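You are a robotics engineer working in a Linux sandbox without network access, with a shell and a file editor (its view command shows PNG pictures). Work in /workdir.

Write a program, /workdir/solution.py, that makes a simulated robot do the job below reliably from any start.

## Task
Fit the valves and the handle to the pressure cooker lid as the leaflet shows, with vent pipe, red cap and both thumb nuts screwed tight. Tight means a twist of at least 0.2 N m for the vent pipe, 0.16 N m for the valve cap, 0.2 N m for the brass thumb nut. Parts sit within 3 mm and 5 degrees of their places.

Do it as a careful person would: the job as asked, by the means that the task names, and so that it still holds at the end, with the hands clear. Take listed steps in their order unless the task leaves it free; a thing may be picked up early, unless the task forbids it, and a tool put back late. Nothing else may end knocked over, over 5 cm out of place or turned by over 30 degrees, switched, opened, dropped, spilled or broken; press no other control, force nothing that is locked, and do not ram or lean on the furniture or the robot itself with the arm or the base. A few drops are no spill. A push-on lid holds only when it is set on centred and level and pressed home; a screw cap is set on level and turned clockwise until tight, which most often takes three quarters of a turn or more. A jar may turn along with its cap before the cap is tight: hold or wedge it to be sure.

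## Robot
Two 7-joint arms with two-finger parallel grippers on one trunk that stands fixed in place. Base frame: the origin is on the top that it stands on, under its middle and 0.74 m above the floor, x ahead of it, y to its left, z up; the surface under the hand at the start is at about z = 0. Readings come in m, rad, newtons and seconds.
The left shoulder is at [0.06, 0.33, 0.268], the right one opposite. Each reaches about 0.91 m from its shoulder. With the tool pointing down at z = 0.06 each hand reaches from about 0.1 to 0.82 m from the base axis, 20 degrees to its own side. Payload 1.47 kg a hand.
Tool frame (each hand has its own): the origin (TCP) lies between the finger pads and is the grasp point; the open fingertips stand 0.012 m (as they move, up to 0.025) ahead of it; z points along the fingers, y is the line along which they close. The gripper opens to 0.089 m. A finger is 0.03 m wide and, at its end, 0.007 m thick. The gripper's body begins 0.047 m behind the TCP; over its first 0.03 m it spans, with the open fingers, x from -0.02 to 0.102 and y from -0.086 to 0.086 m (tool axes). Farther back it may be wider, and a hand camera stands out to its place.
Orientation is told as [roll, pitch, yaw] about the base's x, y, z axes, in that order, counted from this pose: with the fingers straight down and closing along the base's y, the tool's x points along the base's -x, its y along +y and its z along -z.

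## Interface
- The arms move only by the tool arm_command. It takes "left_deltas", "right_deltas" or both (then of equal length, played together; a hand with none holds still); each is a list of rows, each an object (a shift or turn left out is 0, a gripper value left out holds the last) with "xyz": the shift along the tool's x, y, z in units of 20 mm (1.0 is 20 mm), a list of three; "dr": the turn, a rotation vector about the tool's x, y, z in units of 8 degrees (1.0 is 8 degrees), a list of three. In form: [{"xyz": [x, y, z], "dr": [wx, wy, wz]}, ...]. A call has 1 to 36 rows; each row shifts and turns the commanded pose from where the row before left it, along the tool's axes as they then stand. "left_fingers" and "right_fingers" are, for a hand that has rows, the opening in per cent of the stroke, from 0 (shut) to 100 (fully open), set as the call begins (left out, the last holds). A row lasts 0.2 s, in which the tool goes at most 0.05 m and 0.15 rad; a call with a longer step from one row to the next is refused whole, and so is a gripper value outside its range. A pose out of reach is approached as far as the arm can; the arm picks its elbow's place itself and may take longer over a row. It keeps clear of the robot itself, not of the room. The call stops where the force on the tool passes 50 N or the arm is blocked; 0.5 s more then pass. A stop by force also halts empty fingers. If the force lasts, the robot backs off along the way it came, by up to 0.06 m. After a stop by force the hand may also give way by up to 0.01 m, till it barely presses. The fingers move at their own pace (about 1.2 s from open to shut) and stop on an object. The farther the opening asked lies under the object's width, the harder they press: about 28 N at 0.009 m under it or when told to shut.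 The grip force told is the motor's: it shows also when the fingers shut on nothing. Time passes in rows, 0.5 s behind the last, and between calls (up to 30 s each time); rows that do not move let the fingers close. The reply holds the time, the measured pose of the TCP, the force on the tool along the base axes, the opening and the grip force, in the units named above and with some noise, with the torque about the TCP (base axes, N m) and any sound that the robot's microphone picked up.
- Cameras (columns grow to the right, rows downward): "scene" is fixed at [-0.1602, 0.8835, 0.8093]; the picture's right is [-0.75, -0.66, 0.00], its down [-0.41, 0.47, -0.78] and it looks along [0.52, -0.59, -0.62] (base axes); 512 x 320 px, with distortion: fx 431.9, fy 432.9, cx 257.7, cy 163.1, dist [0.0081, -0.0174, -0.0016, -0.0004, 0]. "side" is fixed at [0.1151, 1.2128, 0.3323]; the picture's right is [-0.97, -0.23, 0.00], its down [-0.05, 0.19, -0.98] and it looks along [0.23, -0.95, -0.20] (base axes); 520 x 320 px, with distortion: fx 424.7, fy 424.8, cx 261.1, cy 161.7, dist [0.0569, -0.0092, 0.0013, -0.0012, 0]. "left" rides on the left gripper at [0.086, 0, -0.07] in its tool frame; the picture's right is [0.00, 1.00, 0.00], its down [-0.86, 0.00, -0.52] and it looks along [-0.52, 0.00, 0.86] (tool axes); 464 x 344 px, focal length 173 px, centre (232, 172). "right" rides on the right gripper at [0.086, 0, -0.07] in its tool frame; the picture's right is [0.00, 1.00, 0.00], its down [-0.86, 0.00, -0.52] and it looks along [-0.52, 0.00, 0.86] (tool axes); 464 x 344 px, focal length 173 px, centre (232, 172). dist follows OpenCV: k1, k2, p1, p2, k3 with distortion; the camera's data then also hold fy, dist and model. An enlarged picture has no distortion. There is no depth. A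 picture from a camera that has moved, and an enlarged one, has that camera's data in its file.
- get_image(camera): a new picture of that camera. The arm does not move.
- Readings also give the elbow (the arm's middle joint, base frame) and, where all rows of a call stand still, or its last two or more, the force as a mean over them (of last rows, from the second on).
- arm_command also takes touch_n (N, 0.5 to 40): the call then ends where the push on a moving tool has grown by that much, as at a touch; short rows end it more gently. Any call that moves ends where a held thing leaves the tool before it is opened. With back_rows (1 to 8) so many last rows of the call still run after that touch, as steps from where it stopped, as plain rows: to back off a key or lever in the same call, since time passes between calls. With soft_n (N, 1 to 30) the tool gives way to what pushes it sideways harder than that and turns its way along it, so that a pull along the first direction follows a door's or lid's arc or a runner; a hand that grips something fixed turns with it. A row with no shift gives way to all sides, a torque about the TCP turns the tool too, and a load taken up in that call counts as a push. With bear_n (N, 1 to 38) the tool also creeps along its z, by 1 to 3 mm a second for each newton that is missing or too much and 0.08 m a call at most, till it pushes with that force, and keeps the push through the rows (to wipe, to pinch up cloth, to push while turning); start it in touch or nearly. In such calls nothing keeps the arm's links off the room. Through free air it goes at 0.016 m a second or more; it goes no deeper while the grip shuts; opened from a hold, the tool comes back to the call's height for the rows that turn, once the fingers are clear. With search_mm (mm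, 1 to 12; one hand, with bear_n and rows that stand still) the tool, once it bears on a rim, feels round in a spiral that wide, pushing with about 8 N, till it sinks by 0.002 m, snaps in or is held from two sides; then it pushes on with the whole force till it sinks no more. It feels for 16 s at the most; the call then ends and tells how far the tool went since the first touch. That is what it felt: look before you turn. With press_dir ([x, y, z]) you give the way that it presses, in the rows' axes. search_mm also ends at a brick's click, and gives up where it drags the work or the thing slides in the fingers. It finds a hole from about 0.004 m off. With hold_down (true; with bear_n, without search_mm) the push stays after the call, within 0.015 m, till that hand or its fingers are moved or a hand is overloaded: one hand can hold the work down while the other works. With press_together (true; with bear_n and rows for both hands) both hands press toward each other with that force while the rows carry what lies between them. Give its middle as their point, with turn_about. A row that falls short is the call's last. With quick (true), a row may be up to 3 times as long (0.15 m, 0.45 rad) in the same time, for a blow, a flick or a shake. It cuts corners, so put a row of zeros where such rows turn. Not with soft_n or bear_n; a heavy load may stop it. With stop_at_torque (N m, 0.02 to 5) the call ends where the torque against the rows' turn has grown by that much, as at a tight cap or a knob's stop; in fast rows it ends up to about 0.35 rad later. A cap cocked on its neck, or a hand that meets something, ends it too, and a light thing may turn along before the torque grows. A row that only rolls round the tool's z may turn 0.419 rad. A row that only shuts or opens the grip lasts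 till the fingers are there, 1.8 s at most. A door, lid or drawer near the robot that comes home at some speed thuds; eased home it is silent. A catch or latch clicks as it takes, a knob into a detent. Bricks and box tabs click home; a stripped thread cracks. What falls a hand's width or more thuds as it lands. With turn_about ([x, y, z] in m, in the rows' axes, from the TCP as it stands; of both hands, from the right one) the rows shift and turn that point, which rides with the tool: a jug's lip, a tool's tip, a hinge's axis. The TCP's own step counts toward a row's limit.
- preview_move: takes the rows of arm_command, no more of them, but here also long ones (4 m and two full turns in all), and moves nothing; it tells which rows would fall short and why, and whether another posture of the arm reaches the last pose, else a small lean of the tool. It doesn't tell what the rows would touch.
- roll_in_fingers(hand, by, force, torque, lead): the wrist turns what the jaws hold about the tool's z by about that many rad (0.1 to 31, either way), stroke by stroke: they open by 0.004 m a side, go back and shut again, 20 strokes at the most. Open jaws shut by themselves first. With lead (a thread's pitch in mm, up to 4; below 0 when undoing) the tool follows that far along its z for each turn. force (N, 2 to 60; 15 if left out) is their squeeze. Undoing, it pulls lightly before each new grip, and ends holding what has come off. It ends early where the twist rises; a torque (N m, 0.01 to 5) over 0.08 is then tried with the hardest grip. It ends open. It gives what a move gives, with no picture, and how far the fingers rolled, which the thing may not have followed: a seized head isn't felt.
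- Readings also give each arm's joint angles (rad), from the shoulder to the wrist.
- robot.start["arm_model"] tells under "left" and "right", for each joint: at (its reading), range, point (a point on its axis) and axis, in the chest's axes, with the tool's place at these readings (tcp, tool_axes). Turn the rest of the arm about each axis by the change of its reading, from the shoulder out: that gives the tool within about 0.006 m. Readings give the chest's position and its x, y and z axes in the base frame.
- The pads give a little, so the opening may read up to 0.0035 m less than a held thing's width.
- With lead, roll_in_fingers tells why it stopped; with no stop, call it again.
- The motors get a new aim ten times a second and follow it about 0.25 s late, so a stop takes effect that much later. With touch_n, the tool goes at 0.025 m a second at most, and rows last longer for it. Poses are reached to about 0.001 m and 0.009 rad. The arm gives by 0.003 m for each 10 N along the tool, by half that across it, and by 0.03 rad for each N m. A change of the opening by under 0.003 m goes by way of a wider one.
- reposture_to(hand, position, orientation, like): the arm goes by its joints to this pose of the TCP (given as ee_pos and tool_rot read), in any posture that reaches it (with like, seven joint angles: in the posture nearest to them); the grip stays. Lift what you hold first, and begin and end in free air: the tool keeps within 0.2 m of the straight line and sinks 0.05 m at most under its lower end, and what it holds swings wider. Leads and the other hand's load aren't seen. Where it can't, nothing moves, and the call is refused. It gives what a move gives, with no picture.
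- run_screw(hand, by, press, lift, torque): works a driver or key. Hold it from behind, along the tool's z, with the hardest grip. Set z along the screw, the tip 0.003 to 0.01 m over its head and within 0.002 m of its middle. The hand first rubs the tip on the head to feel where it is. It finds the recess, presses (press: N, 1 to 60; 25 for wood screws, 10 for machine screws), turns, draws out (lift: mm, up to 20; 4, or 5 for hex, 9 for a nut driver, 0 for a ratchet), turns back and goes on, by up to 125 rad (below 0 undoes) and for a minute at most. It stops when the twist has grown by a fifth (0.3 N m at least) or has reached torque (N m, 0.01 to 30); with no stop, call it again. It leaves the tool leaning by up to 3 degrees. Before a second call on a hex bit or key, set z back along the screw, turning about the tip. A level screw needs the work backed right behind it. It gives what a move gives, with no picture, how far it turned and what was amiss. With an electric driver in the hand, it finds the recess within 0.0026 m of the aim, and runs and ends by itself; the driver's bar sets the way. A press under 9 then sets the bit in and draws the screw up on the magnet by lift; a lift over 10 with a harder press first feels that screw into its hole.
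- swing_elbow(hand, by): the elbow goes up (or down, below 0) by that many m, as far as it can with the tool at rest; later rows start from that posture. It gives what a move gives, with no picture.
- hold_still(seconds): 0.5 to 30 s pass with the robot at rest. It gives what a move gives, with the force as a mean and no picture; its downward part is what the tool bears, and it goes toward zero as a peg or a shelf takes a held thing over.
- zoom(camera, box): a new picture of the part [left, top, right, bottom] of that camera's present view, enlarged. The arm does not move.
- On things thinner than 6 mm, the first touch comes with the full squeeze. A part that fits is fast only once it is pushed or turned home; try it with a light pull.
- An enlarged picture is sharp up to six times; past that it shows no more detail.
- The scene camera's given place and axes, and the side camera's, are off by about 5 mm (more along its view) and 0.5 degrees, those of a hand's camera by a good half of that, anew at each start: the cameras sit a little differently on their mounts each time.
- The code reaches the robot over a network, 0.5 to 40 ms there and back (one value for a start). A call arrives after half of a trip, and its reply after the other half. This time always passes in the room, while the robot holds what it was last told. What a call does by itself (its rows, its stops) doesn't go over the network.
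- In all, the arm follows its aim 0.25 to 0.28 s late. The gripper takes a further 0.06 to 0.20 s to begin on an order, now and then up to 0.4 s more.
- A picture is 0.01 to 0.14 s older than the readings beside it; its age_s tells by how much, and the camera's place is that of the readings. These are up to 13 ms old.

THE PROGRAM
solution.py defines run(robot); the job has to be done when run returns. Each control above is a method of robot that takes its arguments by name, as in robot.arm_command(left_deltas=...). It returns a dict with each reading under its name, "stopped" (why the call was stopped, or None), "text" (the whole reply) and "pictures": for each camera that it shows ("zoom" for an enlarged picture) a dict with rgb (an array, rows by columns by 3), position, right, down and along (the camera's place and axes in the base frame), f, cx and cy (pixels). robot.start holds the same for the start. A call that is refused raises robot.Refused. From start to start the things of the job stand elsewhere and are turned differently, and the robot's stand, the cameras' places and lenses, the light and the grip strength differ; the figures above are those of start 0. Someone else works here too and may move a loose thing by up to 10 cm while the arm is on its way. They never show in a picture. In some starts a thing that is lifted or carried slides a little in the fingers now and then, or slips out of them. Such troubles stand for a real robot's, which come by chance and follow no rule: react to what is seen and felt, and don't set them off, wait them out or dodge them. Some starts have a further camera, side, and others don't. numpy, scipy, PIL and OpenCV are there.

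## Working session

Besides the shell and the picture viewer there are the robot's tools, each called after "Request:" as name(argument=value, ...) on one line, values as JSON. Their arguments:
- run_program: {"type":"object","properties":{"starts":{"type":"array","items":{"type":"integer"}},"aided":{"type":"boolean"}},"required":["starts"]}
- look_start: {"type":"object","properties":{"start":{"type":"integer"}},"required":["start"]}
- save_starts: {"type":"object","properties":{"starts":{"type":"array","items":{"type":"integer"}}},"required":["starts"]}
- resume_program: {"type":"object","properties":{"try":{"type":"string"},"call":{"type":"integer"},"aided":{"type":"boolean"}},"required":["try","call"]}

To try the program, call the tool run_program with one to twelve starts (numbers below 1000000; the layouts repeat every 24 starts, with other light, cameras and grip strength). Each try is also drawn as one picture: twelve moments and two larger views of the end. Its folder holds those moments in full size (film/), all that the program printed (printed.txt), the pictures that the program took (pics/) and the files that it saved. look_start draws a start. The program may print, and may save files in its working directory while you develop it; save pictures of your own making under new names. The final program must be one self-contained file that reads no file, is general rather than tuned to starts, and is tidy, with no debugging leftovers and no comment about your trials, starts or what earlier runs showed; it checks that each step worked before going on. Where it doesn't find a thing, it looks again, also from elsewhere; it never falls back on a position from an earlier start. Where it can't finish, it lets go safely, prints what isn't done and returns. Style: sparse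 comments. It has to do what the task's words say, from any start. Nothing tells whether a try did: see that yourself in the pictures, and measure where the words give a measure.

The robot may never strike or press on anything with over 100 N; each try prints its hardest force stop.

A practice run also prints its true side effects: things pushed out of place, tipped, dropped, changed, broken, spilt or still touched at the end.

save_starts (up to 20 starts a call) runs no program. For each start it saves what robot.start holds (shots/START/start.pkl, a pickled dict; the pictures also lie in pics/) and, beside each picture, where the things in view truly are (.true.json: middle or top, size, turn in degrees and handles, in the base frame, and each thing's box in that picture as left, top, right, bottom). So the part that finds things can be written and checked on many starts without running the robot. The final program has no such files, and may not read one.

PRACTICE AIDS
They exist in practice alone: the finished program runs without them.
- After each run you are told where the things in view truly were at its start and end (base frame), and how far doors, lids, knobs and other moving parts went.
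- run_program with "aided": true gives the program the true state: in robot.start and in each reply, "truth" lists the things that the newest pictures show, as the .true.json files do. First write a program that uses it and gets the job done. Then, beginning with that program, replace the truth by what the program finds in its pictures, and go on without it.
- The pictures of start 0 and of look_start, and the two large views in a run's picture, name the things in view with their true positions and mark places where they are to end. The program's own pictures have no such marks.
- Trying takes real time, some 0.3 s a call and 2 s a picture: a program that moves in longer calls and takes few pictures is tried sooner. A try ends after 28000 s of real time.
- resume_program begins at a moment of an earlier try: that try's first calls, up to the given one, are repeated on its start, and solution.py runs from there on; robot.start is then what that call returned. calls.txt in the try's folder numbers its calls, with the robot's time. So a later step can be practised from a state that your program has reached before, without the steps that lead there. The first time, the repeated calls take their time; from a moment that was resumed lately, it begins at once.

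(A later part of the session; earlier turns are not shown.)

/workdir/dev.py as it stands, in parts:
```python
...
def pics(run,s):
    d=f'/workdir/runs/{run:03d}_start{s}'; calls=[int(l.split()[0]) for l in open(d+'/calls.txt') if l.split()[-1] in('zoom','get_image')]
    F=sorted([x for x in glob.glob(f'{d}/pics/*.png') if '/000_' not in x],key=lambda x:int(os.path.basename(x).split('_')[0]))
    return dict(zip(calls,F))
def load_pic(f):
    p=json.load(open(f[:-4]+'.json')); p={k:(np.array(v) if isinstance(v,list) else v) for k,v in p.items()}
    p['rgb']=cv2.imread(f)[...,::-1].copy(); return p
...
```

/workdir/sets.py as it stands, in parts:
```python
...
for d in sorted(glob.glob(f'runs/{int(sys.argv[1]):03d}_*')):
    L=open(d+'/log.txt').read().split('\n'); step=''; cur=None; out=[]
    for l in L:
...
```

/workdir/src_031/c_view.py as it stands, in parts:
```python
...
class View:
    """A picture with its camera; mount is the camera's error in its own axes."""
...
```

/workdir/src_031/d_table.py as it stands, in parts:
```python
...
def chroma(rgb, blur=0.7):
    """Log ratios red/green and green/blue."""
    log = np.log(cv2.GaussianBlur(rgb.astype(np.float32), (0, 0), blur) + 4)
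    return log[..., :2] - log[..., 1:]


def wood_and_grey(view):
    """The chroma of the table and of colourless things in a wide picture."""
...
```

```bash
cd /workdir && python3 fits.py 31 107 77 87 91 102 110 119 217 226 2>&1 | tail -3; cat src/i_sight.py; sed -n 1,182p src/b_shapes.py | grep -n -E "Step|washer|STEPS|stub" 
```

```text
# ---------------------------------------------------------------- measuring with a hand's camera

def viewpoints(point, spot, yaws=YAWS):
    """Options that put a point at a given spot of the tool's frame."""
    return [(0, [Pose(point - R @ spot, R)]) for R in (tool_pose(point, yaw).R for yaw in yaws)]


def view_course(arm, point, size, yaw, unlike=()):
    """The way to a slanting view of something of that size, from another side than the given views and if possible
    with the hand at that yaw."""
    spots = np.array([(0.06, 0.07, 0.08), (0.06, -0.07, 0.08), (0, 0, 0.09), (0.06, 0.09, 0.14), (0.06, -0.09, 0.14),
                      (-0.02, 0, 0.15), (-0.06, 0, 0.2)]) + [0, 0, 0.6 * size]
    options = []
    for (rank, spot), by in product(enumerate(spots), np.radians(np.arange(-165, 181, 15))):
        [(_, [pose])] = viewpoints(point, spot, [yaw + by])
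        if all(angle_between(pose(HAND_CAMERA.p) - point, view.pose.p - point) > 0.55 for view in unlike):
            options.append((0.3 * rank + 0.5 * abs(by), [pose]))
    return arm.best(options, arm.width)


def two_views(arms, point, size, yaw):
    """Close pictures of something from two sides, as far as one of the arms can get there."""
    course, views = cheapest(view_course(arm, point, size, yaw) for arm in arms), []
    while course:
        course.arm.travel(course)
        views.append(course.arm.look(point, size + 0.02))
        course = len(views) < 2 and view_course(course.arm, point, size, course.arm.yaw, views)
    return views


def calibration_courses(arm, shape, pose):
    top = pose(UP * shape.height)
    outward = heading(top - arm.chain.shoulder) + np.pi
    courses = []
    for side, spots in [(-1, [(0, 0.08, 0.08), (0, 0, 0.16)]), (0, [(0.08, 0, 0.1), (0, 0, 0.06)]),
                        (1, [(0, 0, 0.06), (0, -0.08, 0.08)])]:
        for spot in spots:
            options = [(abs(d) + 5 * more, viewpoints(top, np.array(spot) + UP * more, [outward + 2 * side + d])[0][1])
                       for d in (0, -0.3, 0.3, -0.6, 0.6) for more in (0, 0.04, 0.08)]
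            course = arm.best([(cost, [poses[0].shifted(-0.025 * UP), poses[0]]) for cost, poses in options])
            if course:
                courses.append(course._replace(poses=course.poses[1:], postures=course.postures[1:]))
    yaws = np.array([heading(course.poses[0].R[:, 0]) for course in courses])
    return courses if len(courses) >= 5 and abs(np.exp(1j * yaws).mean()) < 0.6 else None


def calibrate(arm, courses, shape, pose, height):
    """Finds how the camera sits on the hand from views of one upright thing; returns that thing's pose."""
    shots = []

    def solution(x):
        return Pose(x[:3], turn(x[3:6])), pose.shifted([*x[6:], 0])

    def errors(x):
        mount, mark = solution(x)
        seen = np.array([(told @ mount).inverse()(mark(UP * height)) for told, _ in shots])
        misses = seen[:, :2] / seen[:, 2:] - [ray for _, ray in shots]
        return np.r_[misses.ravel() / 0.0006, x[:3] / (6 * MM), x[3:6] / 0.012]

    for course in courses:
        arm.travel(course)
        view = arm.look(pose(shape.middle), 0.02 + shape.reach)
        seen, support = locate(view, shape, pose, 0.018)
        seen = refine([view], shape, seen, RESTING + [0, 0, 3 * MM, 0, 0, 0], reaches=(3, 2, 2))
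        trace("cal", view, (shape, seen), support=support, d=(seen.p - pose.p) * 1000)
        if support > 0.45:
            ray = view.pose.inverse()(seen(UP * height))
            shots.append((view.told, ray[:2] / ray[2]))
    if len(shots) < 5:
        raise Failed("the mark for the camera is not where it was")
    fit = least_squares(errors, np.zeros(8), x_scale=0.001)
    trace("calibrated", x=fit.x * 1000, miss=fit.fun[:-6])
    if np.abs(fit.fun[:-6]).max() > 4:
        raise Failed("the views of the mark for the camera disagree")
    arm.mount, mark = solution(fit.x)
    arm.calibrated = True
    return mark


def look_at_load(arm):
    load = arm.load
    if load.kind != "handle":
        return [arm.look(arm.pose(load.middle), load.shape.reach + 0.008)]
    hole = max(load.pose(HANDLE_HOLES), key=lambda p: p[0])
    return [arm.look(), arm.look(arm.pose(hole), 0.03)]


def measure_load(arm, views, slack, axes):
    """How the load sits in the fingers, if it can only have moved in the given ways; and how well that fits."""
    load, view = arm.load, views[0]
    for each in views:
        each.blind = np.zeros_like(each.blind)
    seen = refine(views, load.shape, view.tool @ load.pose, np.array(slack), axes, (16, 12, 8, 5, 3, 2, 2))
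    trace("load", views[-1], (load.shape, seen), support=view.support(load.shape, seen), free=str(np.flatnonzero(slack)), d=((view.tool.inverse() @ seen)(load.shape.middle) - load.middle) * 1000, tilt=np.degrees(turn_of(view.tool.R.T @ seen.R @ load.pose.R.T)))
    return view.tool.inverse() @ seen, view.support(load.shape, seen)


def follow_load(arm, views):
    """Brings the load's pose up to date; tells whether it is still held well enough to be fitted."""
    load, axes = arm.load, views[0].tool.R
    shifted, support = measure_load(arm, views, [3 * MM, 1 * MM, 0, 0, 0, 0], axes)
    turned, better = measure_load(arm, views, [4 * MM, 0.5 * MM, 4 * MM, 0, 0.2, 0], axes)
    shift, tilt = np.linalg.norm(shifted.p - load.pose.p), angle_between(turned.axis, load.pose.axis)
    if shift < 0.8 * MM and support > 0.8 * better:
        return support > 0.3
    trace("SLID", shift=shift * 1000, tilt=np.degrees(tilt))
    load.pose = turned
    return better > 0.3 and shift < 4 * MM and tilt < np.radians(6)
146:    "washer": Round([(12.9, 0), (12.9, 0.6), (12.9, 3.8)], [1, 2], [(5.3, 3.8), (5.3, 0)]),
163:    ("stub", STUB, -50, 55), ("seat", SEAT, 50, 55), ("stud 1", STUD, -85.5, -35), ("stud 2", STUD, 85.5, -35)]}
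172:Step = namedtuple("Step", "name kind marks spot meets enters sits rise pitch")
173:STEPS = [Step(name, kind, marks, np.array(spot) * MM, *np.array(sizes) * MM) for name, kind, marks, spot, sizes in [
174:    ("washer", "washer", ["stub"], (-50, 55), (10.9, 6.5, 2.5, 0, 0)),
175:    ("vent pipe", "vent pipe", ["washer"], (-50, 55), (10.9, 9.3, 7.5, 3, 1.5)),
```

View /workdir/m.png

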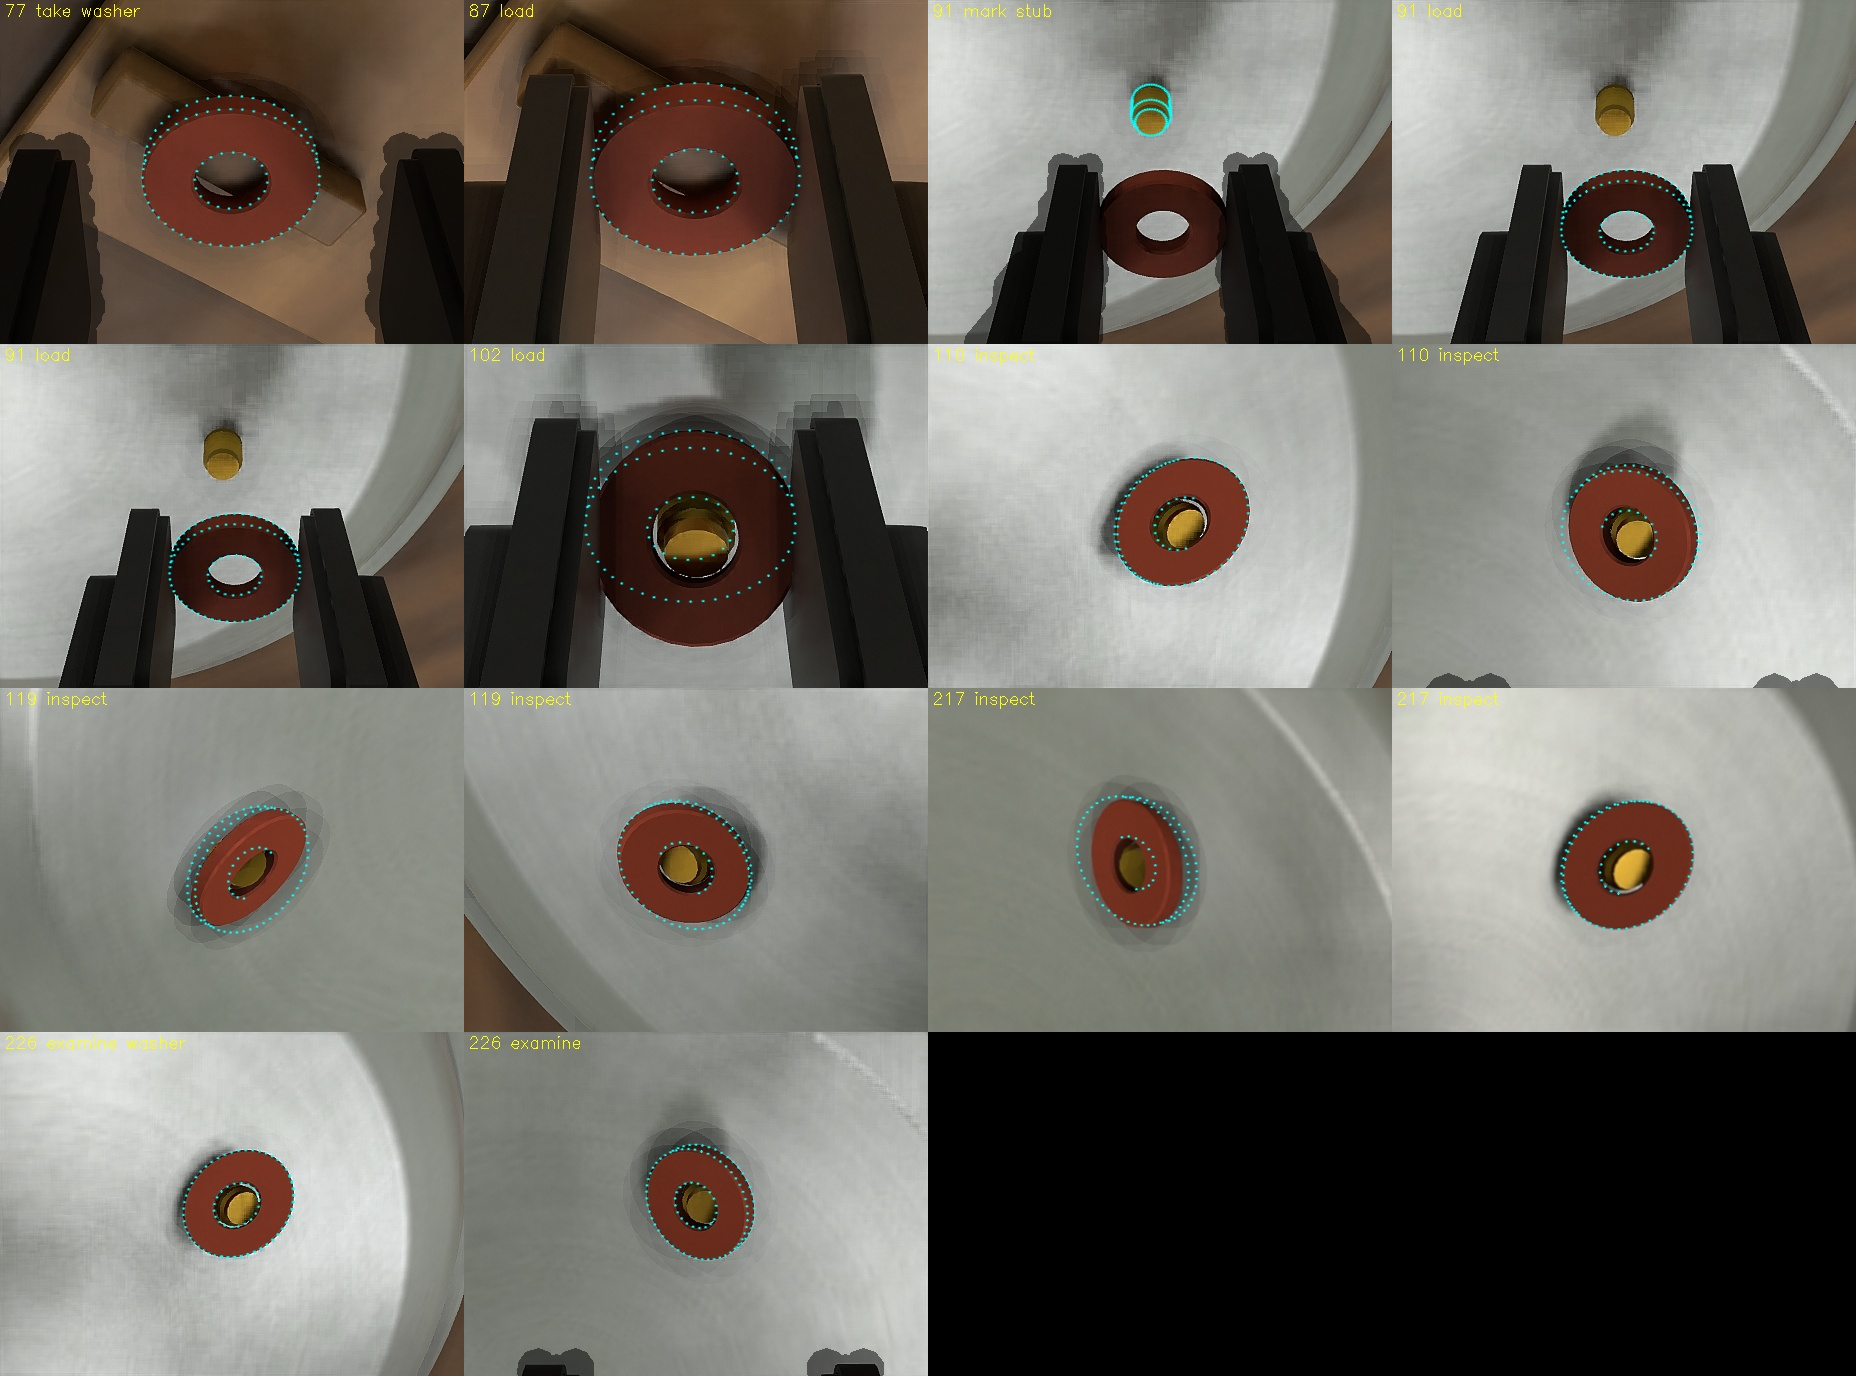

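```bash
cd /workdir && cat sets.py; for f in runs/031_*/log.txt runs/027_*/log.txt; do awk '/=====/{split($3,a,"="); st=a[2] ($4 ~ /real/ ? "" : $4)} /above part/{printf "\n%s %s: ", FILENAME, st} / height part/{s=$0; sub(/.*part=/,"",s); gsub(/ +/," ",s); if (s!=last) printf "%s", s; last=s} /search_mm/{printf " SEARCH "}' $f; done | sed 's#runs/##; s#/log.txt##; s/_start/:/' | grep washer | cut -c1-170
```

```text
import re,sys,glob,numpy as np
for d in sorted(glob.glob(f'runs/{int(sys.argv[1]):03d}_*')):
    L=open(d+'/log.txt').read().split('\n'); step=''; cur=None; out=[]
    for l in L:
        if '=====' in l: step=l.split('step=')[1][:6]
        m=re.match(r' \[(\d+)\] (above|height) part=\[(.*)\]',l)
        if m:
            p=np.array(m[3].split(),float)
            if m[2]=='above': cur=[f'{step}[{m[1]}]']; out.append(cur)
            else: cur.append(f'{p[2]:.0f}'+(f'({p[0]:.1f},{p[1]:.1f})' if cur[-1]=='S' else ''))
        if 'search_mm' in l: cur.append('S')
    print(d[9:],' | '.join(' '.join(o) for o in out if 'S' in o))
031:100 washer: [ 0.12 -0.35 13.98][-0.51 -0.64 9.69][0.94 0.21 0.39][0.56 0.05 0.66]
031:101 washer: [ 0.26 -0.23 13.35][ 0.35 -0.35 1.35][ 0.36 -0.27 1.32]
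031:102 washer: [-0.49 -0.66 13.66][-0.45 -0.58 -0.56][-0.67 -0.28 -0.45]
031:103 washer: [-0.43 -0.03 13.26][ 0.65 -0.39 4.76][ 0.35 -0.48 3.07][-0.43 -0.7 3.22]
031:104 washer: [ 0.12 0.13 13.65][ 0.24 -0.44 -0.35][ 0.1 -0.44 -0.3 ]
031:105 washer: [ 0.03 0.5 13.16][-0.12 -0.91 2.66][-0.01 -0.97 2.5 ]
031:106 washer: [ 0.18 0.35 13.38][-0.83 0.72 10.98][-0.51 0.29 10.18][0.25 0.2 3.08][0.21 0.11 2.83]
031:107 washer: [ 1.29 -0.44 13. ][-0.21 -1.25 9.5 ][-0.15 -1.18 9.5 ][-0.29 -1.18 9. ] SEARCH [-0.6 -1.81 5.26]
031:108 washer: [ 0.47 -0.17 14.06][-0.69 0.74 0.76][-0.26 0.71 1.02]
031:109 washer: [ 0.16 -0.21 12.91][ 0.43 -0.01 1.71][ 0.41 -0.09 1.94]
031:110 washer: [-0.07 0.3 13.24][-0.01 -0.34 0.64][-0.55 0.26 0.38]
031:111 washer: [-0.07 0.4 14.07][-0.75 -0.54 0.07][-0.59 -0.44 0.09]
027:24 washer: [ 0.27 -0.01 14.27][0.88 0.26 2.37][0.79 0.07 2.34]
027:25 washer: [ 0.16 0.55 13.99][ 0.13 -0.31 2.39][-0.09 -0.54 2.3 ]
027:29 washer: [-0.13 0.32 13.27][0.42 0.24 3.08][-0.06 -0.2 2.73]
027:31 washer: [-0.26 0.18 13.5 ][ 0.25 -0.81 1.9 ][ 0.17 -0.52 1.94]
027:33 washer: [-0.34 0.17 13.15][0.69 0.6 1.55][0.23 0.46 1.31]
027:37 washer: [-0.39 -0.3 13.46][-0.53 -0.36 9.76][-0.67 -0.5 9.76][-0.57 -0.45 9.36] SEARCH [-1.19 0.9 4.5 ]
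027:39 washer: [-0.1 -0.02 13.29][-0.5 0.87 2.87][ 0.32 -0.06 2.77]
027:40 washer: [ 0.37 -0.29 14.38][ 0.41 -0.57 9.58][ 0.36 -0.49 9.18][ 0.63 -0.12 -0.82][ 0.67 0.39 -0.2 ]
027:41 washer: [-0.02 0.46 13.84][-0.06 0.04 3.84][ 0.32 -0.22 3.46]
027:43 washer: [ 0.41 0.26 13.87][ 0.81 -0.14 9.67][ 0.58 -0.06 -0.43][ 0.3 -0.02 -0.36]
027:46 washer: [ 0.34 -0.05 14.09][-0.38 0.53 -0.71][-0.43 0.72 -0.51]
027:47 washer: [-0.38 0.21 12.73][-0.94 0.5 10.33][ 0.21 0.36 -0.37][ 0.05 0.31 -0.21]
```

```bash
cd /workdir && sed -n 140,182p src/b_shapes.py; grep -n "LOOSE\|RESTING" src/*.py | head -20; sed -n '/^def refine/,/^def locate/p' src/c_view.py;  sed -n '/^def locate/,$p' src/c_view.py
```

```text
    def edges(self, eye):
        return [(pose(P), T @ pose.R.T) for shape, pose in self.drawn for P, T in shape.edges(pose.inverse()(eye))]


SHAPES = {
    "washer": Round([(12.9, 0), (12.9, 0.6), (12.9, 3.8)], [1, 2], [(5.3, 3.8), (5.3, 0)]),
    "vent pipe": Round([(13.3, 0), (13.3, 14), (3.55, 14.6), (3.55, 35.2), (1.8, 39.3)], [0, 1, 2, 4], [(5, 0)]),
    "plunger": Round([(3.9, 0), (3.9, 11.4), (6.4, 11.4), (6.4, 21.2), (5.2, 22.9)], [0, 2, 3, 4]),
    "cap": Round([(13.7, 0), (13.7, 26.2), (13.2, 29.4), (5, 31)], [0, 1, 2], [(8.5, 0)]),
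    "handle": Blocks([(41, 104, -15, 15, 0, 6, 7), (-104, -41, -15, 15, 0, 6, 7),
                      (41, 50, -11, 11, 6, 39, 2), (-50, -41, -11, 11, 6, 39, 2),
                      (-50, 50, -11.2, 11.2, 39, 49.2, 4)],
                     [(4, z, x, 0) for x in (-85.5, 85.5) for z in (0, 6)]),
    "nut": Round([(7.2, 0), (7.2, 3.6), (12.6, 3.6), (12.6, 14.9)], [0, 1, 2, 3], [(3.8, 14.9), (3.8, 0)]),
    "weight": Round([(15.9, 0), (15.9, 19), (15.7, 21.4), (7.3, 21.4), (10.7, 34), (8.9, 37.3)],
                    [0, 2, 3, 4, 5], [(4, 0)]),
}
LID = Round([(152, 0), (152, 13), (142, 14), (142, 22), (120, 36.5)], [1])
STUB = Round([(4.85, 0), (4.85, 0.8), (4.85, 8.2), (3.9, 8.2), (3.9, 10.9)], [1, 2, 4])
SEAT = Round([(8, 0), (8, 0.4), (7.8, 13.1)], [1, 2], [(4.5, 13.1)])
STUD = Round([(3, 0), (3, 22), (2, 23.5)], [2])
ON_LID = {name: (shape, Pose([x * MM, y * MM, LID.height])) for name, shape, x, y in [
    ("stub", STUB, -50, 55), ("seat", SEAT, 50, 55), ("stud 1", STUD, -85.5, -35), ("stud 2", STUD, 85.5, -35)]}
BOARD = Blocks([(-75, 75, -55, 55, 0, 8, 1), (-49.5, -40.5, 6, 50, 8, 16, 1), (37, 53, 20, 36, 8, 20, 8)])
LEAFLET = Easel(210, 97, (50, 265))
HANDLE_HOLES = np.array([[-85.5, 0, 0], [85.5, 0, 0]]) * MM
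WASHER_ON_BOARD = np.array([-45, 28, 16]) * MM


# marks: what is looked at to aim. Heights of the part's foot above the lid: where it meets its fitting, where it has
# entered, where it sits before any screwing, and where it ends.
Step = namedtuple("Step", "name kind marks spot meets enters sits rise pitch")
STEPS = [Step(name, kind, marks, np.array(spot) * MM, *np.array(sizes) * MM) for name, kind, marks, spot, sizes in [
    ("washer", "washer", ["stub"], (-50, 55), (10.9, 6.5, 2.5, 0, 0)),
    ("vent pipe", "vent pipe", ["washer"], (-50, 55), (10.9, 9.3, 7.5, 3, 1.5)),
    ("plunger", "plunger", ["seat"], (50, 55), (13.1, 9, 2, 2, 0)),
    ("cap", "cap", ["seat"], (50, 55), (24.5, 10, 6, 1.8, 1.5)),
    ("handle", "handle", ["stud 1", "stud 2"], (0, -35), (23.5, 12, 0, 0, 0)),
    ("first thumb nut", "nut", ["stud 1"], (-85.5, -35), (23.5, 18, 13, 7.2, 1)),
    ("second thumb nut", "nut", ["stud 2"], (85.5, -35), (23.5, 18, 13, 7.2, 1)),
    ("weight", "weight", ["vent pipe"], (-50, 55), (42.3, 34, 25.3, 25.3, 0))]]
TIGHT = 0.2  # N m
src/c_view.py:4:RESTING = np.array([5 * MM, 5 * MM, 0, 0, 0, 0.1])
src/c_view.py:5:LOOSE = np.array([5 * MM, 5 * MM, 4 * MM, 0.1, 0.1, 0.1])
src/c_view.py:153:    fits = [refine([view], shape, slide(view, shape, [pose], reach, 1)[0], RESTING) for reach in (within, within / 4)]
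src/c_view.py:163:    return refine(views, shape, pose.shifted(shift), LOOSE)
src/i_sight.py:66:        seen = refine([view], shape, seen, RESTING + [0, 0, 3 * MM, 0, 0, 0], reaches=(3, 2, 2))
src/j_find.py:174:    return [squared(kind, refine([view], shape, guess, LOOSE, reaches=(5, 3, 2, 2))) for guess in found]
src/j_find.py:200:    fits = [refine([view], BOARD, guess, RESTING) for guess in slide(view, BOARD, guesses, 0.012)]
src/k_scout.py:48:            fits = [refine([view], fittings, guess, RESTING, reaches=(3, 2, 2)) for guess in guesses]
src/k_scout.py:188:                fit = refine(views, shape, start, LOOSE)
def refine(views, shape, pose, slack, axes=np.eye(3), reaches=(8, 5, 3, 2, 2)):
    """Fits a pose to the edges. slack: how far it may shift along and turn about axes."""
    x, start, pivot = np.zeros(6), pose, pose(shape.middle)
    prior = 1 / np.maximum(slack, 1e-5) ** 2
    for reach in reaches:
        P, shift, gradient, strength = (np.concatenate(a) for a in
                                        zip(*[v.edge_terms(shape, pose, reach) for v in views]))
        if len(P) < 8:
            break
        J = np.c_[gradient @ axes, np.cross(P - pose(shape.middle), gradient) @ axes]
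        x += solve_weighted(J, shift, strength * 40 / len(P), prior, x, reach)
        R = turn(axes @ x[3:]) @ start.R
        pose = Pose(pivot + axes @ x[:3] - R @ shape.middle, R)
    return pose


def locate(view, shape, pose, within):
def locate(view, shape, pose, within):
    """Looks for a shape near a pose, resting in the same way; also tells how well it fits."""
    fits = [refine([view], shape, slide(view, shape, [pose], reach, 1)[0], RESTING) for reach in (within, within / 4)]
    return max(((fit, view.support(shape, fit)) for fit in fits), key=lambda rated: rated[1])


def triangulate(views, shape, pose, within):
    """The pose near a given one, at any height and tilt, that fits several views."""
    middle = pose(shape.middle)
    rays = [unit(slide(view, shape, [pose], within, 1)[0](shape.middle) - view.pose.p) for view in views]
    across = [np.eye(3) - np.outer(ray, ray) for ray in rays]
    shift = np.linalg.solve(sum(across) + 0.002 * np.eye(3), sum(a @ (v.pose.p - middle) for a, v in zip(across, views)))
    return refine(views, shape, pose.shifted(shift), LOOSE)


def slide(view, shape, guesses, within, keep=3):
    """Slides each guessed pose over the picture, by up to within (m); the best few, at their own heights."""
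    scale = view.f[0] / view.depth(guesses[0](shape.middle))
    step = int(np.clip(round(scale * min(shape.reach, 0.02) / 25), 1, 3))
    span = int(np.clip(within * scale / step, 2, view.size[0] / step))
    maps = np.pad(view.edge_maps(step), ((0, 0), (2 * span, 2 * span), (2 * span, 2 * span)))
    rated = []
    for guess in guesses:
        _, uv, normal = view.outline(shape, guess)
        cells = ((uv + 0.5) / step - 0.5).round().astype(int) + span
        bins = (np.arctan2(normal[:, 1], normal[:, 0]) * 8 / np.pi).round().astype(int) % 8
        total = np.zeros((2 * span + 1, 2 * span + 1), np.float32)
        for (u, v), k in zip(cells, bins):
            if 0 <= u < maps.shape[2] - 2 * span and 0 <= v < maps.shape[1] - 2 * span:
                total += maps[k, v:v + 2 * span + 1, u:u + 2 * span + 1]
        _, best, _, at = cv2.minMaxLoc(total)
        middle = guess(shape.middle)
        moved = view.on_level(view.pixel(middle) + (np.array(at) - span) * step, middle[2])
        rated.append((best / (len(uv) + 20), guess.shifted(moved - middle)))
    return [pose for _, pose in sorted(rated, key=lambda r: -r[0])[:keep]]
```

```bash
cd /workdir && cat src/j_find.py
```

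```text
# ---------------------------------------------------------------- finding loose things

# colour, the parts that have it, the gap within one spot, and the least and greatest radius of a spot
LOOKS = [("red", {"washer", "cap"}, 0.008, 0, 0.05), ("brass", {"nut", "plunger"}, 0.008, 0, 0.05),
         ("plain", {"handle"}, 0.04, 0.035, 0.2), ("plain", {"vent pipe", "weight"}, 0.008, 0, 0.05)]
COLOUR = {kind: colour for colour, kinds, *_ in LOOKS for kind in kinds}
Spot = namedtuple("Spot", "kinds middle radius")


def grown(mask, radius):
    return cv2.distanceTransform((mask == 0).astype(np.uint8), cv2.DIST_L2, 3) <= radius


def opened(mask, radius):
    return grown(~grown(mask == 0, radius), radius)


def colours(view, room):
    """Masks of the pixels of each colour, and of the lid."""
    c, lid = chroma(view.rgb), view.silhouette(LID.pieces, room.lid)
    scale = view.f[0] / max(view.pose.p[2], 0.05)
    inner = ~grown(~lid, 0.006 * scale)
    red, yellow = np.moveaxis(c - np.where(inner[..., None], view.grey + 0.1, view.wood), -1, 0)
    plain = c[..., 0] < 0.55 * view.wood[0] + 0.45 * view.grey[0]
    light = view.smooth[..., 1]
    step = max(1, int(0.004 * scale))
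    around = cv2.medianBlur(np.clip(light[::step, ::step] * 45, 0, 255).astype(np.uint8), 15) / 45
    shade = cv2.resize(around, tuple(view.size)) - light
    gleam = (view.rgb[..., :2].min(2) > 240) & ~lid
    masks = {"red": (red > 0.25) & (yellow < 0.12), "brass": (yellow > 0.36) | gleam}
    dark = (shade > 0.45) | (light < np.percentile(light[inner], 70) - 0.9 if inner.any() else False)
    masks["plain"] = np.where(grown(lid, 0.003 * scale), dark & inner & (red < 0.1) & (yellow < 0.2),
                              plain | (shade > 0.6) & (red < 0) & (yellow < 0.1))
    return masks, lid


class Search:
    """Which parts of the table have been looked over, and what stood out there."""
    CELL = 0.0025

    def __init__(self, room, near, radius):
        self.room = room
        x, y = np.meshgrid(np.arange(-0.35, 1.05, self.CELL), np.arange(-1.1, 1.1, self.CELL), indexing="ij")
        self.points = np.dstack([x, y, np.full_like(x, 0.012)])
        self.points[room.from_lid(self.points) < 0.135, 2] += LID.height
        self.seen = np.zeros(x.shape)
        self.coarse = self.points[::8, ::8].reshape(-1, 3)
        away = np.linalg.norm((self.coarse - near)[:, :2], axis=1)
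        self.weight = (0.05 + (away < radius) + np.exp(-away / radius)) * room.on_table(self.coarse)
        self.weight *= LEAFLET.distance(room.leaflet.inverse()(self.coarse)) > 0

    def prospect(self, camera, balls):
        """How much a camera would add to what has been seen of each place."""
        x, y, z = camera.inverse()(self.coarse).T
        ray = self.coarse - camera.p
        distance = np.linalg.norm(ray, axis=1)
        gain = self.weight * np.maximum(0, np.clip(0.45 / distance, 0, 1) ** 2 - 1.3 * self.seen[::8, ::8].ravel())
        gain *= (np.abs(x) < 1.2 * z) & (y > -0.9 * z) & (y < 0.1 * z) & (ray[:, 2] < -0.55 * distance)
        some, centres = gain > 0, balls[:, :3] - camera.p
        along = np.clip(unit(ray[some]) @ centres.T, 0, distance[some, None])
        gain[some] *= ((centres ** 2).sum(1) - along ** 2 > (balls[:, 3] + 0.01) ** 2).all(1)
        return gain

    def next_course(self, arms):
        """The way to the most telling wide view, or None if little is left to see."""
        rated = []
        for arm in arms:
            balls = np.vstack([MAST[:16], arm.chain.column, arm.other.chain.column, arm.other.balls()[::2]])
            for azimuth in np.radians(np.arange(-120, 121, 20) + 20 * arm.whim()):
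                for radius in 0.22, 0.34, 0.46, 0.58:
                    spot = arm.chain.shoulder * [1, 1, 0] + about_z(azimuth) @ [radius, 0, 0.24]
                    for yaw in azimuth + np.radians([60, 100, 140, 180, 220, 260, 300]):
                        pose = tool_pose(spot, yaw)
                        gain = self.prospect(pose @ HAND_CAMERA, balls)
                        rated.append((gain.sum() / (2 + np.linalg.norm(arm.pose.p - spot)), arm, pose, gain))
        for merit, arm, pose, gain in sorted(rated, key=lambda r: -r[0]):
            course = merit > 0.1 and arm.best([(0, [pose])], arm.width)
            if course:
                self.weight[gain > 0] *= 0.4
                return course
        return None

    def spots(self, view):
        room, cells = self.room, 1 / self.CELL
        ray = self.points - view.pose.p
        distance = np.linalg.norm(ray, axis=2)
        uv = view.pixel(self.points)
        shown = view.shows(uv, 2) & (ray[..., 2] < -0.5 * distance) & (view.depth(self.points) > 0.4 * distance)
        masks, lid = colours(view, room)
        known = view.silhouette(LEAFLET.pieces, room.leaflet)
        for shape, pose in room.on_lid.values():
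            known |= view.silhouette(shape.pieces, room.lid @ pose)

        def mapped(mask):
            return (view.sample(mask.astype(np.uint8), uv) > 0) & shown

        lid, known = mapped(lid), grown(mapped(known), 0.006 * cells)
        masks = {colour: mapped(mask) for colour, mask in masks.items()}
        bulky = opened(masks["plain"] | ~shown | lid, 0.026 * cells) & ~lid
        slope = np.hypot(cv2.Sobel(view.smooth, -1, 1, 0), cv2.Sobel(view.smooth, -1, 0, 1)).max(2) / 8
        edges = mapped(slope > 0.13)
        masks["plain"] &= grown(edges, 0.01 * cells)
        masks["plain"] |= grown(edges & ~known, 0.004 * cells) & (room.from_lid(self.points) < 0.11)
        wood = shown & ~lid & ~np.any(list(masks.values()), axis=0)
        free = shown & ~grown(bulky, 0.004 * cells) & ~known & room.on_table(self.points, -0.01)
        self.seen = np.maximum(self.seen, ~grown(~free, 0.008 * cells) * np.clip(0.45 / distance, 0, 1) ** 2)
        found = []
        for colour, kinds, gap, least, most in LOOKS:
            mask = opened(masks[colour] & free, 1.5) if colour == "plain" else masks[colour] & free
            count, labels = cv2.connectedComponents(grown(mask, gap / 2 * cells).astype(np.uint8))
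            for k in range(1, count):
                points = self.points[mask & (labels == k)]
                ring = grown(labels == k, 0.008 * cells) & (labels != k)
                middle = (points.min(0) + points.max(0)) / 2
                radius = np.linalg.norm(points - middle, axis=1).max()
                if len(points) >= 5 and least < radius < most and (wood | lid)[ring].mean() > 0.45:
                    found.append(Spot(kinds, middle, radius))
        return found


def rests(kind):
    """Ways in which a part may lie about."""
    if kind == "handle":
        return [about_z(a) @ turn([roll, 0, 0]) for a in np.radians(np.arange(0, 180, 5))
                for roll in np.radians([0, 90, -90, 180])]
    tilts = {"washer": [30], "nut": [30, 90], "vent pipe": [25, 90, 114]}.get(kind, [25, 90])
    turns = [about_z(a) @ about_y(np.radians(tilt)) for tilt in tilts for a in YAWS[::1 if tilt >= 90 else 3]]
    return [np.eye(3)] + [about_y(np.pi)] * (kind not in ("washer", "vent pipe")) + turns


def rating(view, masks, kind, pose):
    """Counts the edges that the picture bears out, and the part's colour within them but not round them, except for
    steel on the steel lid."""
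    shape, mask = SHAPES[kind], masks[COLOUR[kind]]
    inside = view.silhouette(shape.pieces, pose)
    scale = view.f[0] / view.depth(pose(shape.middle))
    ring = grown(inside, 1.5 + 4 * MM * scale) & ~grown(inside, 1.5 + 1 * MM * scale) & (view.blind == 0)
    inside &= view.blind == 0
    if kind in ("vent pipe", "weight") and pose(shape.middle)[2] > LID.height:
        return view.support(shape, pose) + 0.25
    if not ring.any() or not inside.any() or mask[inside].mean() < 0.2:
        return 0.0
    return view.support(shape, pose) + 0.5 * min(mask[inside].mean(), 0.6) - 0.5 * mask[ring].mean()


def lowered(view, shape, pose, level):
    """The pose that looks the same from the camera and rests at that height."""
    middle = pose(shape.middle)
    return pose.shifted(view.on_level(view.pixel(middle), middle[2] - pose.p[2] + level - shape.lowest(pose.R)) - middle)


def squared(kind, pose):
    """The nearest pose that stands or lies true, if there is one close by."""
    shape, R = SHAPES[kind], pose.R
    if kind == "washer" and R[2, 2] < 0:
        R = R @ about_y(np.pi)
    flat = R[:, 1] if kind == "handle" else unit(np.cross(R[:, 2], np.cross(UP, R[:, 2])))
    for direction in R[:, 2], -R[:, 2], flat, -flat:
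        if angle_between(direction, UP) < np.radians(8) and direction.any():
            R = aligning(direction, UP) @ R
            break
    return Pose(pose(shape.middle) - R @ shape.middle, R)


def candidates(view, kind, near, within, level):
    shape = SHAPES[kind]
    guesses = [lowered(view, shape, Pose(near - R @ shape.middle, R), level) for R in rests(kind)]
    found = slide(view, shape, guesses, within, 3)
    for way in 1, -1:
        plumb = [guess for guess in guesses if way * guess.axis[2] > 0.999]
        found += slide(view, shape, plumb, within, 1) if plumb else []
    return [squared(kind, refine([view], shape, guess, LOOSE, reaches=(5, 3, 2, 2))) for guess in found]


def recognise(views, room, kinds, near, within):
    """The part that best explains one or two pictures round a point, and its rating."""
    masks, rated = [colours(view, room)[0] for view in views], []
    for kind, view in product(kinds, views):
        shape = SHAPES[kind]
        for level in room.levels(near, kind):
            for pose in candidates(view, kind, near, within, level):
                rest = lowered(view, shape, pose, level)
                if len(views) > 1:
                    pose = squared(kind, triangulate(views, shape, rest, 0.012))
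                    aloft = pose.p[2] + shape.lowest(pose.R) - room.level(pose(shape.middle))
                    rest = pose if aloft > 4 * MM else pose.shifted(-aloft * UP)
                    pose = pose if aloft > -4 * MM else rest
                merit = np.mean([rating(v, mask, kind, pose) for v, mask in zip(views, masks)])
                boss_up = kind == "nut" and pose.axis[2] < -0.99  # an upright nut's outline would fit that as well
                rated.append((merit + 0.06 * (pose.axis[2] > 0.999) + 0.18 * boss_up, Thing(kind, rest)))
    return max(rated, key=lambda r: r[0])


def board_under(view, washer):
    """The parts board, if the washer lies on its rib."""
    top = view.on_level(view.pixel(washer.middle), WASHER_ON_BOARD[2] + washer.shape.middle[2]) - washer.shape.middle
    guesses = [Pose(top - R @ WASHER_ON_BOARD, R) for R in map(about_z, np.radians(np.arange(0, 360, 4)))]
    fits = [refine([view], BOARD, guess, RESTING) for guess in slide(view, BOARD, guesses, 0.012)]
    return max(((view.support(BOARD, fit), Thing("board", fit)) for fit in fits), key=lambda r: r[0])
```

```bash
cd /workdir && cat dev.py; sed -n 1,100p src/c_view.py | grep -n -A8 "def chroma\|def wood_and_grey"; grep -n -A8 "def chroma\|def wood_and_grey" src/*.py | head -40; ls runs/031_start107/pics | sed -n 1,200p | tr '\n' ' ' | cut -c1-1500
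```

```text
import glob,pickle,json,time,sys,os
for f in sorted(glob.glob('/workdir/src/*.py')): exec(compile(open(f).read(),f,'exec'))
def note(*a,**k): pass
def trace(*a,**k): pass
np.set_printoptions(suppress=True, precision=3, linewidth=170)
def truth(s): return json.load(open(f'/workdir/shots/{s}/pics/000_scene.true.json'))['things']
def start(s): return pickle.load(open(f'/workdir/shots/{s}/start.pkl','rb'))
def dots(im,uv,c=(0,255,255),k=1,r=12):
    for u in uv:
        if np.abs(u).max()<3000: cv2.circle(im,tuple((((u+0.5)*k-0.5)*16).round().astype(int)),r,c,-1,cv2.LINE_AA,4)
def sheet(tiles,cols,name='m.png',scale=1):
    h=max(t.shape[0] for t in tiles); w=max(t.shape[1] for t in tiles); M=np.zeros((h*((len(tiles)+cols-1)//cols),w*cols,3),np.uint8)
    for k,t in enumerate(tiles):
        if t.ndim==2: t=np.dstack([t]*3)
        M[k//cols*h:k//cols*h+t.shape[0],k%cols*w:k%cols*w+t.shape[1]]=t
    if scale!=1: M=cv2.resize(M,None,fx=scale,fy=scale,interpolation=cv2.INTER_AREA)
    cv2.imwrite('/workdir/'+name,M[...,::-1])
KINDS={'fibre washer':'washer','pressure weight':'weight','valve plunger':'plunger','lid handle':'handle','vent pipe':'vent pipe','valve cap':'cap','brass thumb nut':'nut','valve parts board':'board'}
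def true_things(tr):
    out=[]
    for t in tr:
        if t['name'] in KINDS:
            k=KINDS[t['name']]; R=about_z(np.radians(t['yaw']))@about_y(np.radians(t['tilt']))
            th=Thing(k,Pose([0,0,0],R)); th.pose=Pose(np.array(t['centre'])-R@th.shape.middle,R)
            th.pose.p[2]=t['foot_top_z'][0]-th.shape.lowest(R)
            out.append(th)
    return out
def setup(s):
    st=start(s); room=Room(); rd=dict(st)
    arms=[Arm(None,h,room,rd) for h in ('left','right')]; arms[0].other,arms[1].other=arms[1],arms[0]
    for cam in ('scene','left','right'): room.map.add(View(st['pictures'][cam]))
    room.views=[a.view_of(st['pictures'][a.side]) for a in arms]
    room.read_map()
    T={t['name']:t for t in truth(s)}
    room.lid=Pose([*T['cooker lid']['centre'][:2],0],about_z(np.radians(T['cooker lid']['yaw'])))
    room.loose=true_things(truth(s))
    return room,arms
def pic(run,n):
    d=glob.glob(f'/workdir/runs/{run:03d}_*')[0]; calls=[int(l.split()[0]) for l in open(d+'/calls.txt') if l.split()[-1] in('zoom','get_image')]
    f=sorted([x for x in glob.glob(f'{d}/pics/*.png') if '/000_' not in x],key=lambda x:int(os.path.basename(x).split('_')[0]))[calls.index(n)]
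    p=json.load(open(f[:-4]+'.json')); p={k:(np.array(v) if isinstance(v,list) else v) for k,v in p.items()}
    p['rgb']=cv2.imread(f)[...,::-1].copy(); return p
def views(run,s):
    d=pickle.load(open(f'/workdir/runs/{run:03d}_start{s}/data.pkl','rb')); out=[]
    for e in d['views']:
        R=e['pose'][1]
        v=View(dict(rgb=e['rgb'],f=e['f'][0],cx=e['centre'][0]+.5,cy=e['centre'][1]+.5,right=R[:,0],down=R[:,1],along=R[:,2],position=e['pose'][0]))
        v.blind,v.wood,v.grey,v.tag,v.spot=e['blind'],e['wood'],e['grey'],e['tag'],e.get('spot'); out.append(v)
    return out,Pose(*d['lid'])

class Fake:
    class Refused(Exception): pass
    def __init__(s,arms): s.arms={a.side:a for a in arms}; s.n=0; s.len=0
    def reposture_to(s,hand,position,orientation,like):
        s.n+=1; s.len+=np.abs(np.array(like)-s.arms[hand].q).max()
        return {hand+'_joint angles':like,hand+'_ee_pos':np.array(position),hand+'_tool_rot':orientation,'stopped':None}
def fake(s):
    room,arms=setup(s); f=Fake(arms)
    for a in arms: a.robot=f; a.bias=np.zeros(3)
    return room,arms,f
def pics(run,s):
    d=f'/workdir/runs/{run:03d}_start{s}'; calls=[int(l.split()[0]) for l in open(d+'/calls.txt') if l.split()[-1] in('zoom','get_image')]
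    F=sorted([x for x in glob.glob(f'{d}/pics/*.png') if '/000_' not in x],key=lambda x:int(os.path.basename(x).split('_')[0]))
    return dict(zip(calls,F))
def load_pic(f):
    p=json.load(open(f[:-4]+'.json')); p={k:(np.array(v) if isinstance(v,list) else v) for k,v in p.items()}
    p['rgb']=cv2.imread(f)[...,::-1].copy(); return p
def calls(run,s):
    out={}
    with open(f'/workdir/runs/{run:03d}_start{s}/calls.pkl','rb') as f:
        while True:
            try: c=pickle.load(f); out[c[0]]=c
            except EOFError: return out
def mounts(run,s):
    import re
    C=calls(run,s); out={}
    for l in open(f'/workdir/runs/{run:03d}_start{s}/log.txt'):
        m=re.match(r' \[(\d+)\] calibrated x=\[([^\]]*)\]',l)
        if m: x=np.array(m[2].split(),float)/1000; out[C[int(m[1])][1]]=Pose(x[:3],turn(x[3:6]))
    return out
src/d_table.py:4:def chroma(rgb, blur=0.7):
src/d_table.py-5-    """Log ratios red/green and green/blue."""
src/d_table.py-6-    log = np.log(cv2.GaussianBlur(rgb.astype(np.float32), (0, 0), blur) + 4)
src/d_table.py-7-    return log[..., :2] - log[..., 1:]
src/d_table.py-8-
src/d_table.py-9-
src/d_table.py:10:def wood_and_grey(view):
src/d_table.py-11-    """The chroma of the table and of colourless things in a wide picture."""
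src/d_table.py-12-    c = chroma(view.rgb).reshape(-1, 2)
src/d_table.py-13-    level = np.percentile(c[:, 0], 95) - 0.12
src/d_table.py-14-    for _ in range(5):
src/d_table.py-15-        wood, grey = np.median(c[c[:, 0] > level], axis=0), np.median(c[c[:, 0] <= level], axis=0)
src/d_table.py-16-        level = 0.55 * wood[0] + 0.45 * grey[0]
src/d_table.py-17-    return wood, grey
src/d_table.py-18-
000_left.json 000_left.png 000_right.json 000_right.png 000_scene.json 000_scene.png 000_side.json 000_side.png 005_zoom.json 005_zoom.png 012_zoom.json 012_zoom.png 016_zoom.json 016_zoom.png 020_zoom.json 020_zoom.png 023_zoom.json 023_zoom.png 027_zoom.json 027_zoom.png 030_zoom.json 030_zoom.png 042_zoom.json 042_zoom.png 045_zoom.json 045_zoom.png 049_zoom.json 049_zoom.png 052_zoom.json 052_zoom.png 056_zoom.json 056_zoom.png 059_zoom.json 059_zoom.png 063_right.json 063_right.png 064_zoom.json 064_zoom.png 065_zoom.json 065_zoom.png 066_zoom.json 066_zoom.png 067_zoom.json 067_zoom.png 068_zoom.json 068_zoom.png 069_zoom.json 069_zoom.png 070_zoom.json 070_zoom.png 076_right.json 076_right.png 077_zoom.json 077_zoom.png 078_zoom.json 078_zoom.png 079_zoom.json 079_zoom.png 083_zoom.json 083_zoom.png 086_zoom.json 086_zoom.png 093_zoom.json 093_zoom.png 104_zoom.json 104_zoom.png 109_zoom.json 109_zoom.png 122_zoom.json 122_zoom.png 127_zoom.json 127_zoom.png 131_zoom.json 131_zoom.png 134_zoom.json 134_zoom.png 138_zoom.json 138_zoom.png 141_zoom.json 141_zoom.png 145_right.json 145_right.png 148_right.json 148_right.png 149_zoom.json 149_zoom.png 153_zoom.json 153_zoom.png 156_right.json 156_right.png 157_zoom.json 157_zoom.png 160_right.json 160_right.png 164_right.json 164_right.png 169_left.json 169_left.png 178_zoom.json 178_zoom.png 181_left.json 181_left.png 185_right.json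 185_right.png 192_left.json 192_left.png 200_left.json 200_left.png 205_right.json 205_rig
```

```bash
cd /workdir && cat > t25.py <<'E'
from dev import *
P=pics(31,107); print([k for k in P if 100<k<230])
for side in 'left','right':
    print(side, wood_and_grey(View(load_pic(f'runs/031_start107/pics/000_{side}.png'))))
for n in [k for k in P if k in (72,69,77,107,110,116,119,214,217,220,223,226)]:
    p=load_pic(P[n]); c=chroma(p['rgb']); m=c[...,0]>np.percentile(c[...,0],97)
    lid=np.median(c[:60].reshape(-1,2),axis=0)
    print(n,'washer',np.percentile(c[m],[10,50,90],axis=0).T.round(2).tolist(),'around',lid)
E
python3 t25.py
```

```text
[102, 107, 110, 113, 116, 119, 122, 125, 126, 129, 132, 133, 136, 139, 143, 151, 154, 157, 163, 170, 175, 176, 179, 185, 191, 200, 203, 208, 211, 214, 217, 223, 226]
left (array([0.293, 0.353], dtype=float32), array([0.008, 0.108], dtype=float32))
right (array([0.279, 0.313], dtype=float32), array([-0.007,  0.085], dtype=float32))
69 washer [[0.81, 0.81, 0.83], [0.34, 0.36, 0.38]] around [0.269 0.287]
72 washer [[0.8, 0.81, 0.84], [0.32, 0.34, 0.4]] around [0.256 0.265]
77 washer [[0.78, 0.85, 1.11], [0.32, 0.45, 0.55]] around [0.264 0.364]
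107 washer [[0.82, 0.82, 0.83], [0.35, 0.36, 0.38]] around [-0.015  0.022]
110 washer [[0.81, 0.81, 0.84], [0.36, 0.38, 0.4]] around [-0.019  0.033]
116 washer [[0.81, 0.82, 0.84], [0.34, 0.37, 0.39]] around [-0.023  0.048]
119 washer [[0.83, 0.84, 0.85], [0.35, 0.37, 0.4]] around [-0.016  0.024]
214 washer [[0.83, 0.84, 0.85], [0.38, 0.41, 0.43]] around [-0.016  0.077]
217 washer [[0.83, 0.84, 0.85], [0.37, 0.38, 0.4]] around [-0.005  0.04 ]
223 washer [[0.81, 0.82, 0.83], [0.34, 0.36, 0.38]] around [-0.015  0.02 ]
226 washer [[0.82, 0.82, 0.84], [0.36, 0.38, 0.41]] around [-0.02   0.037]
```

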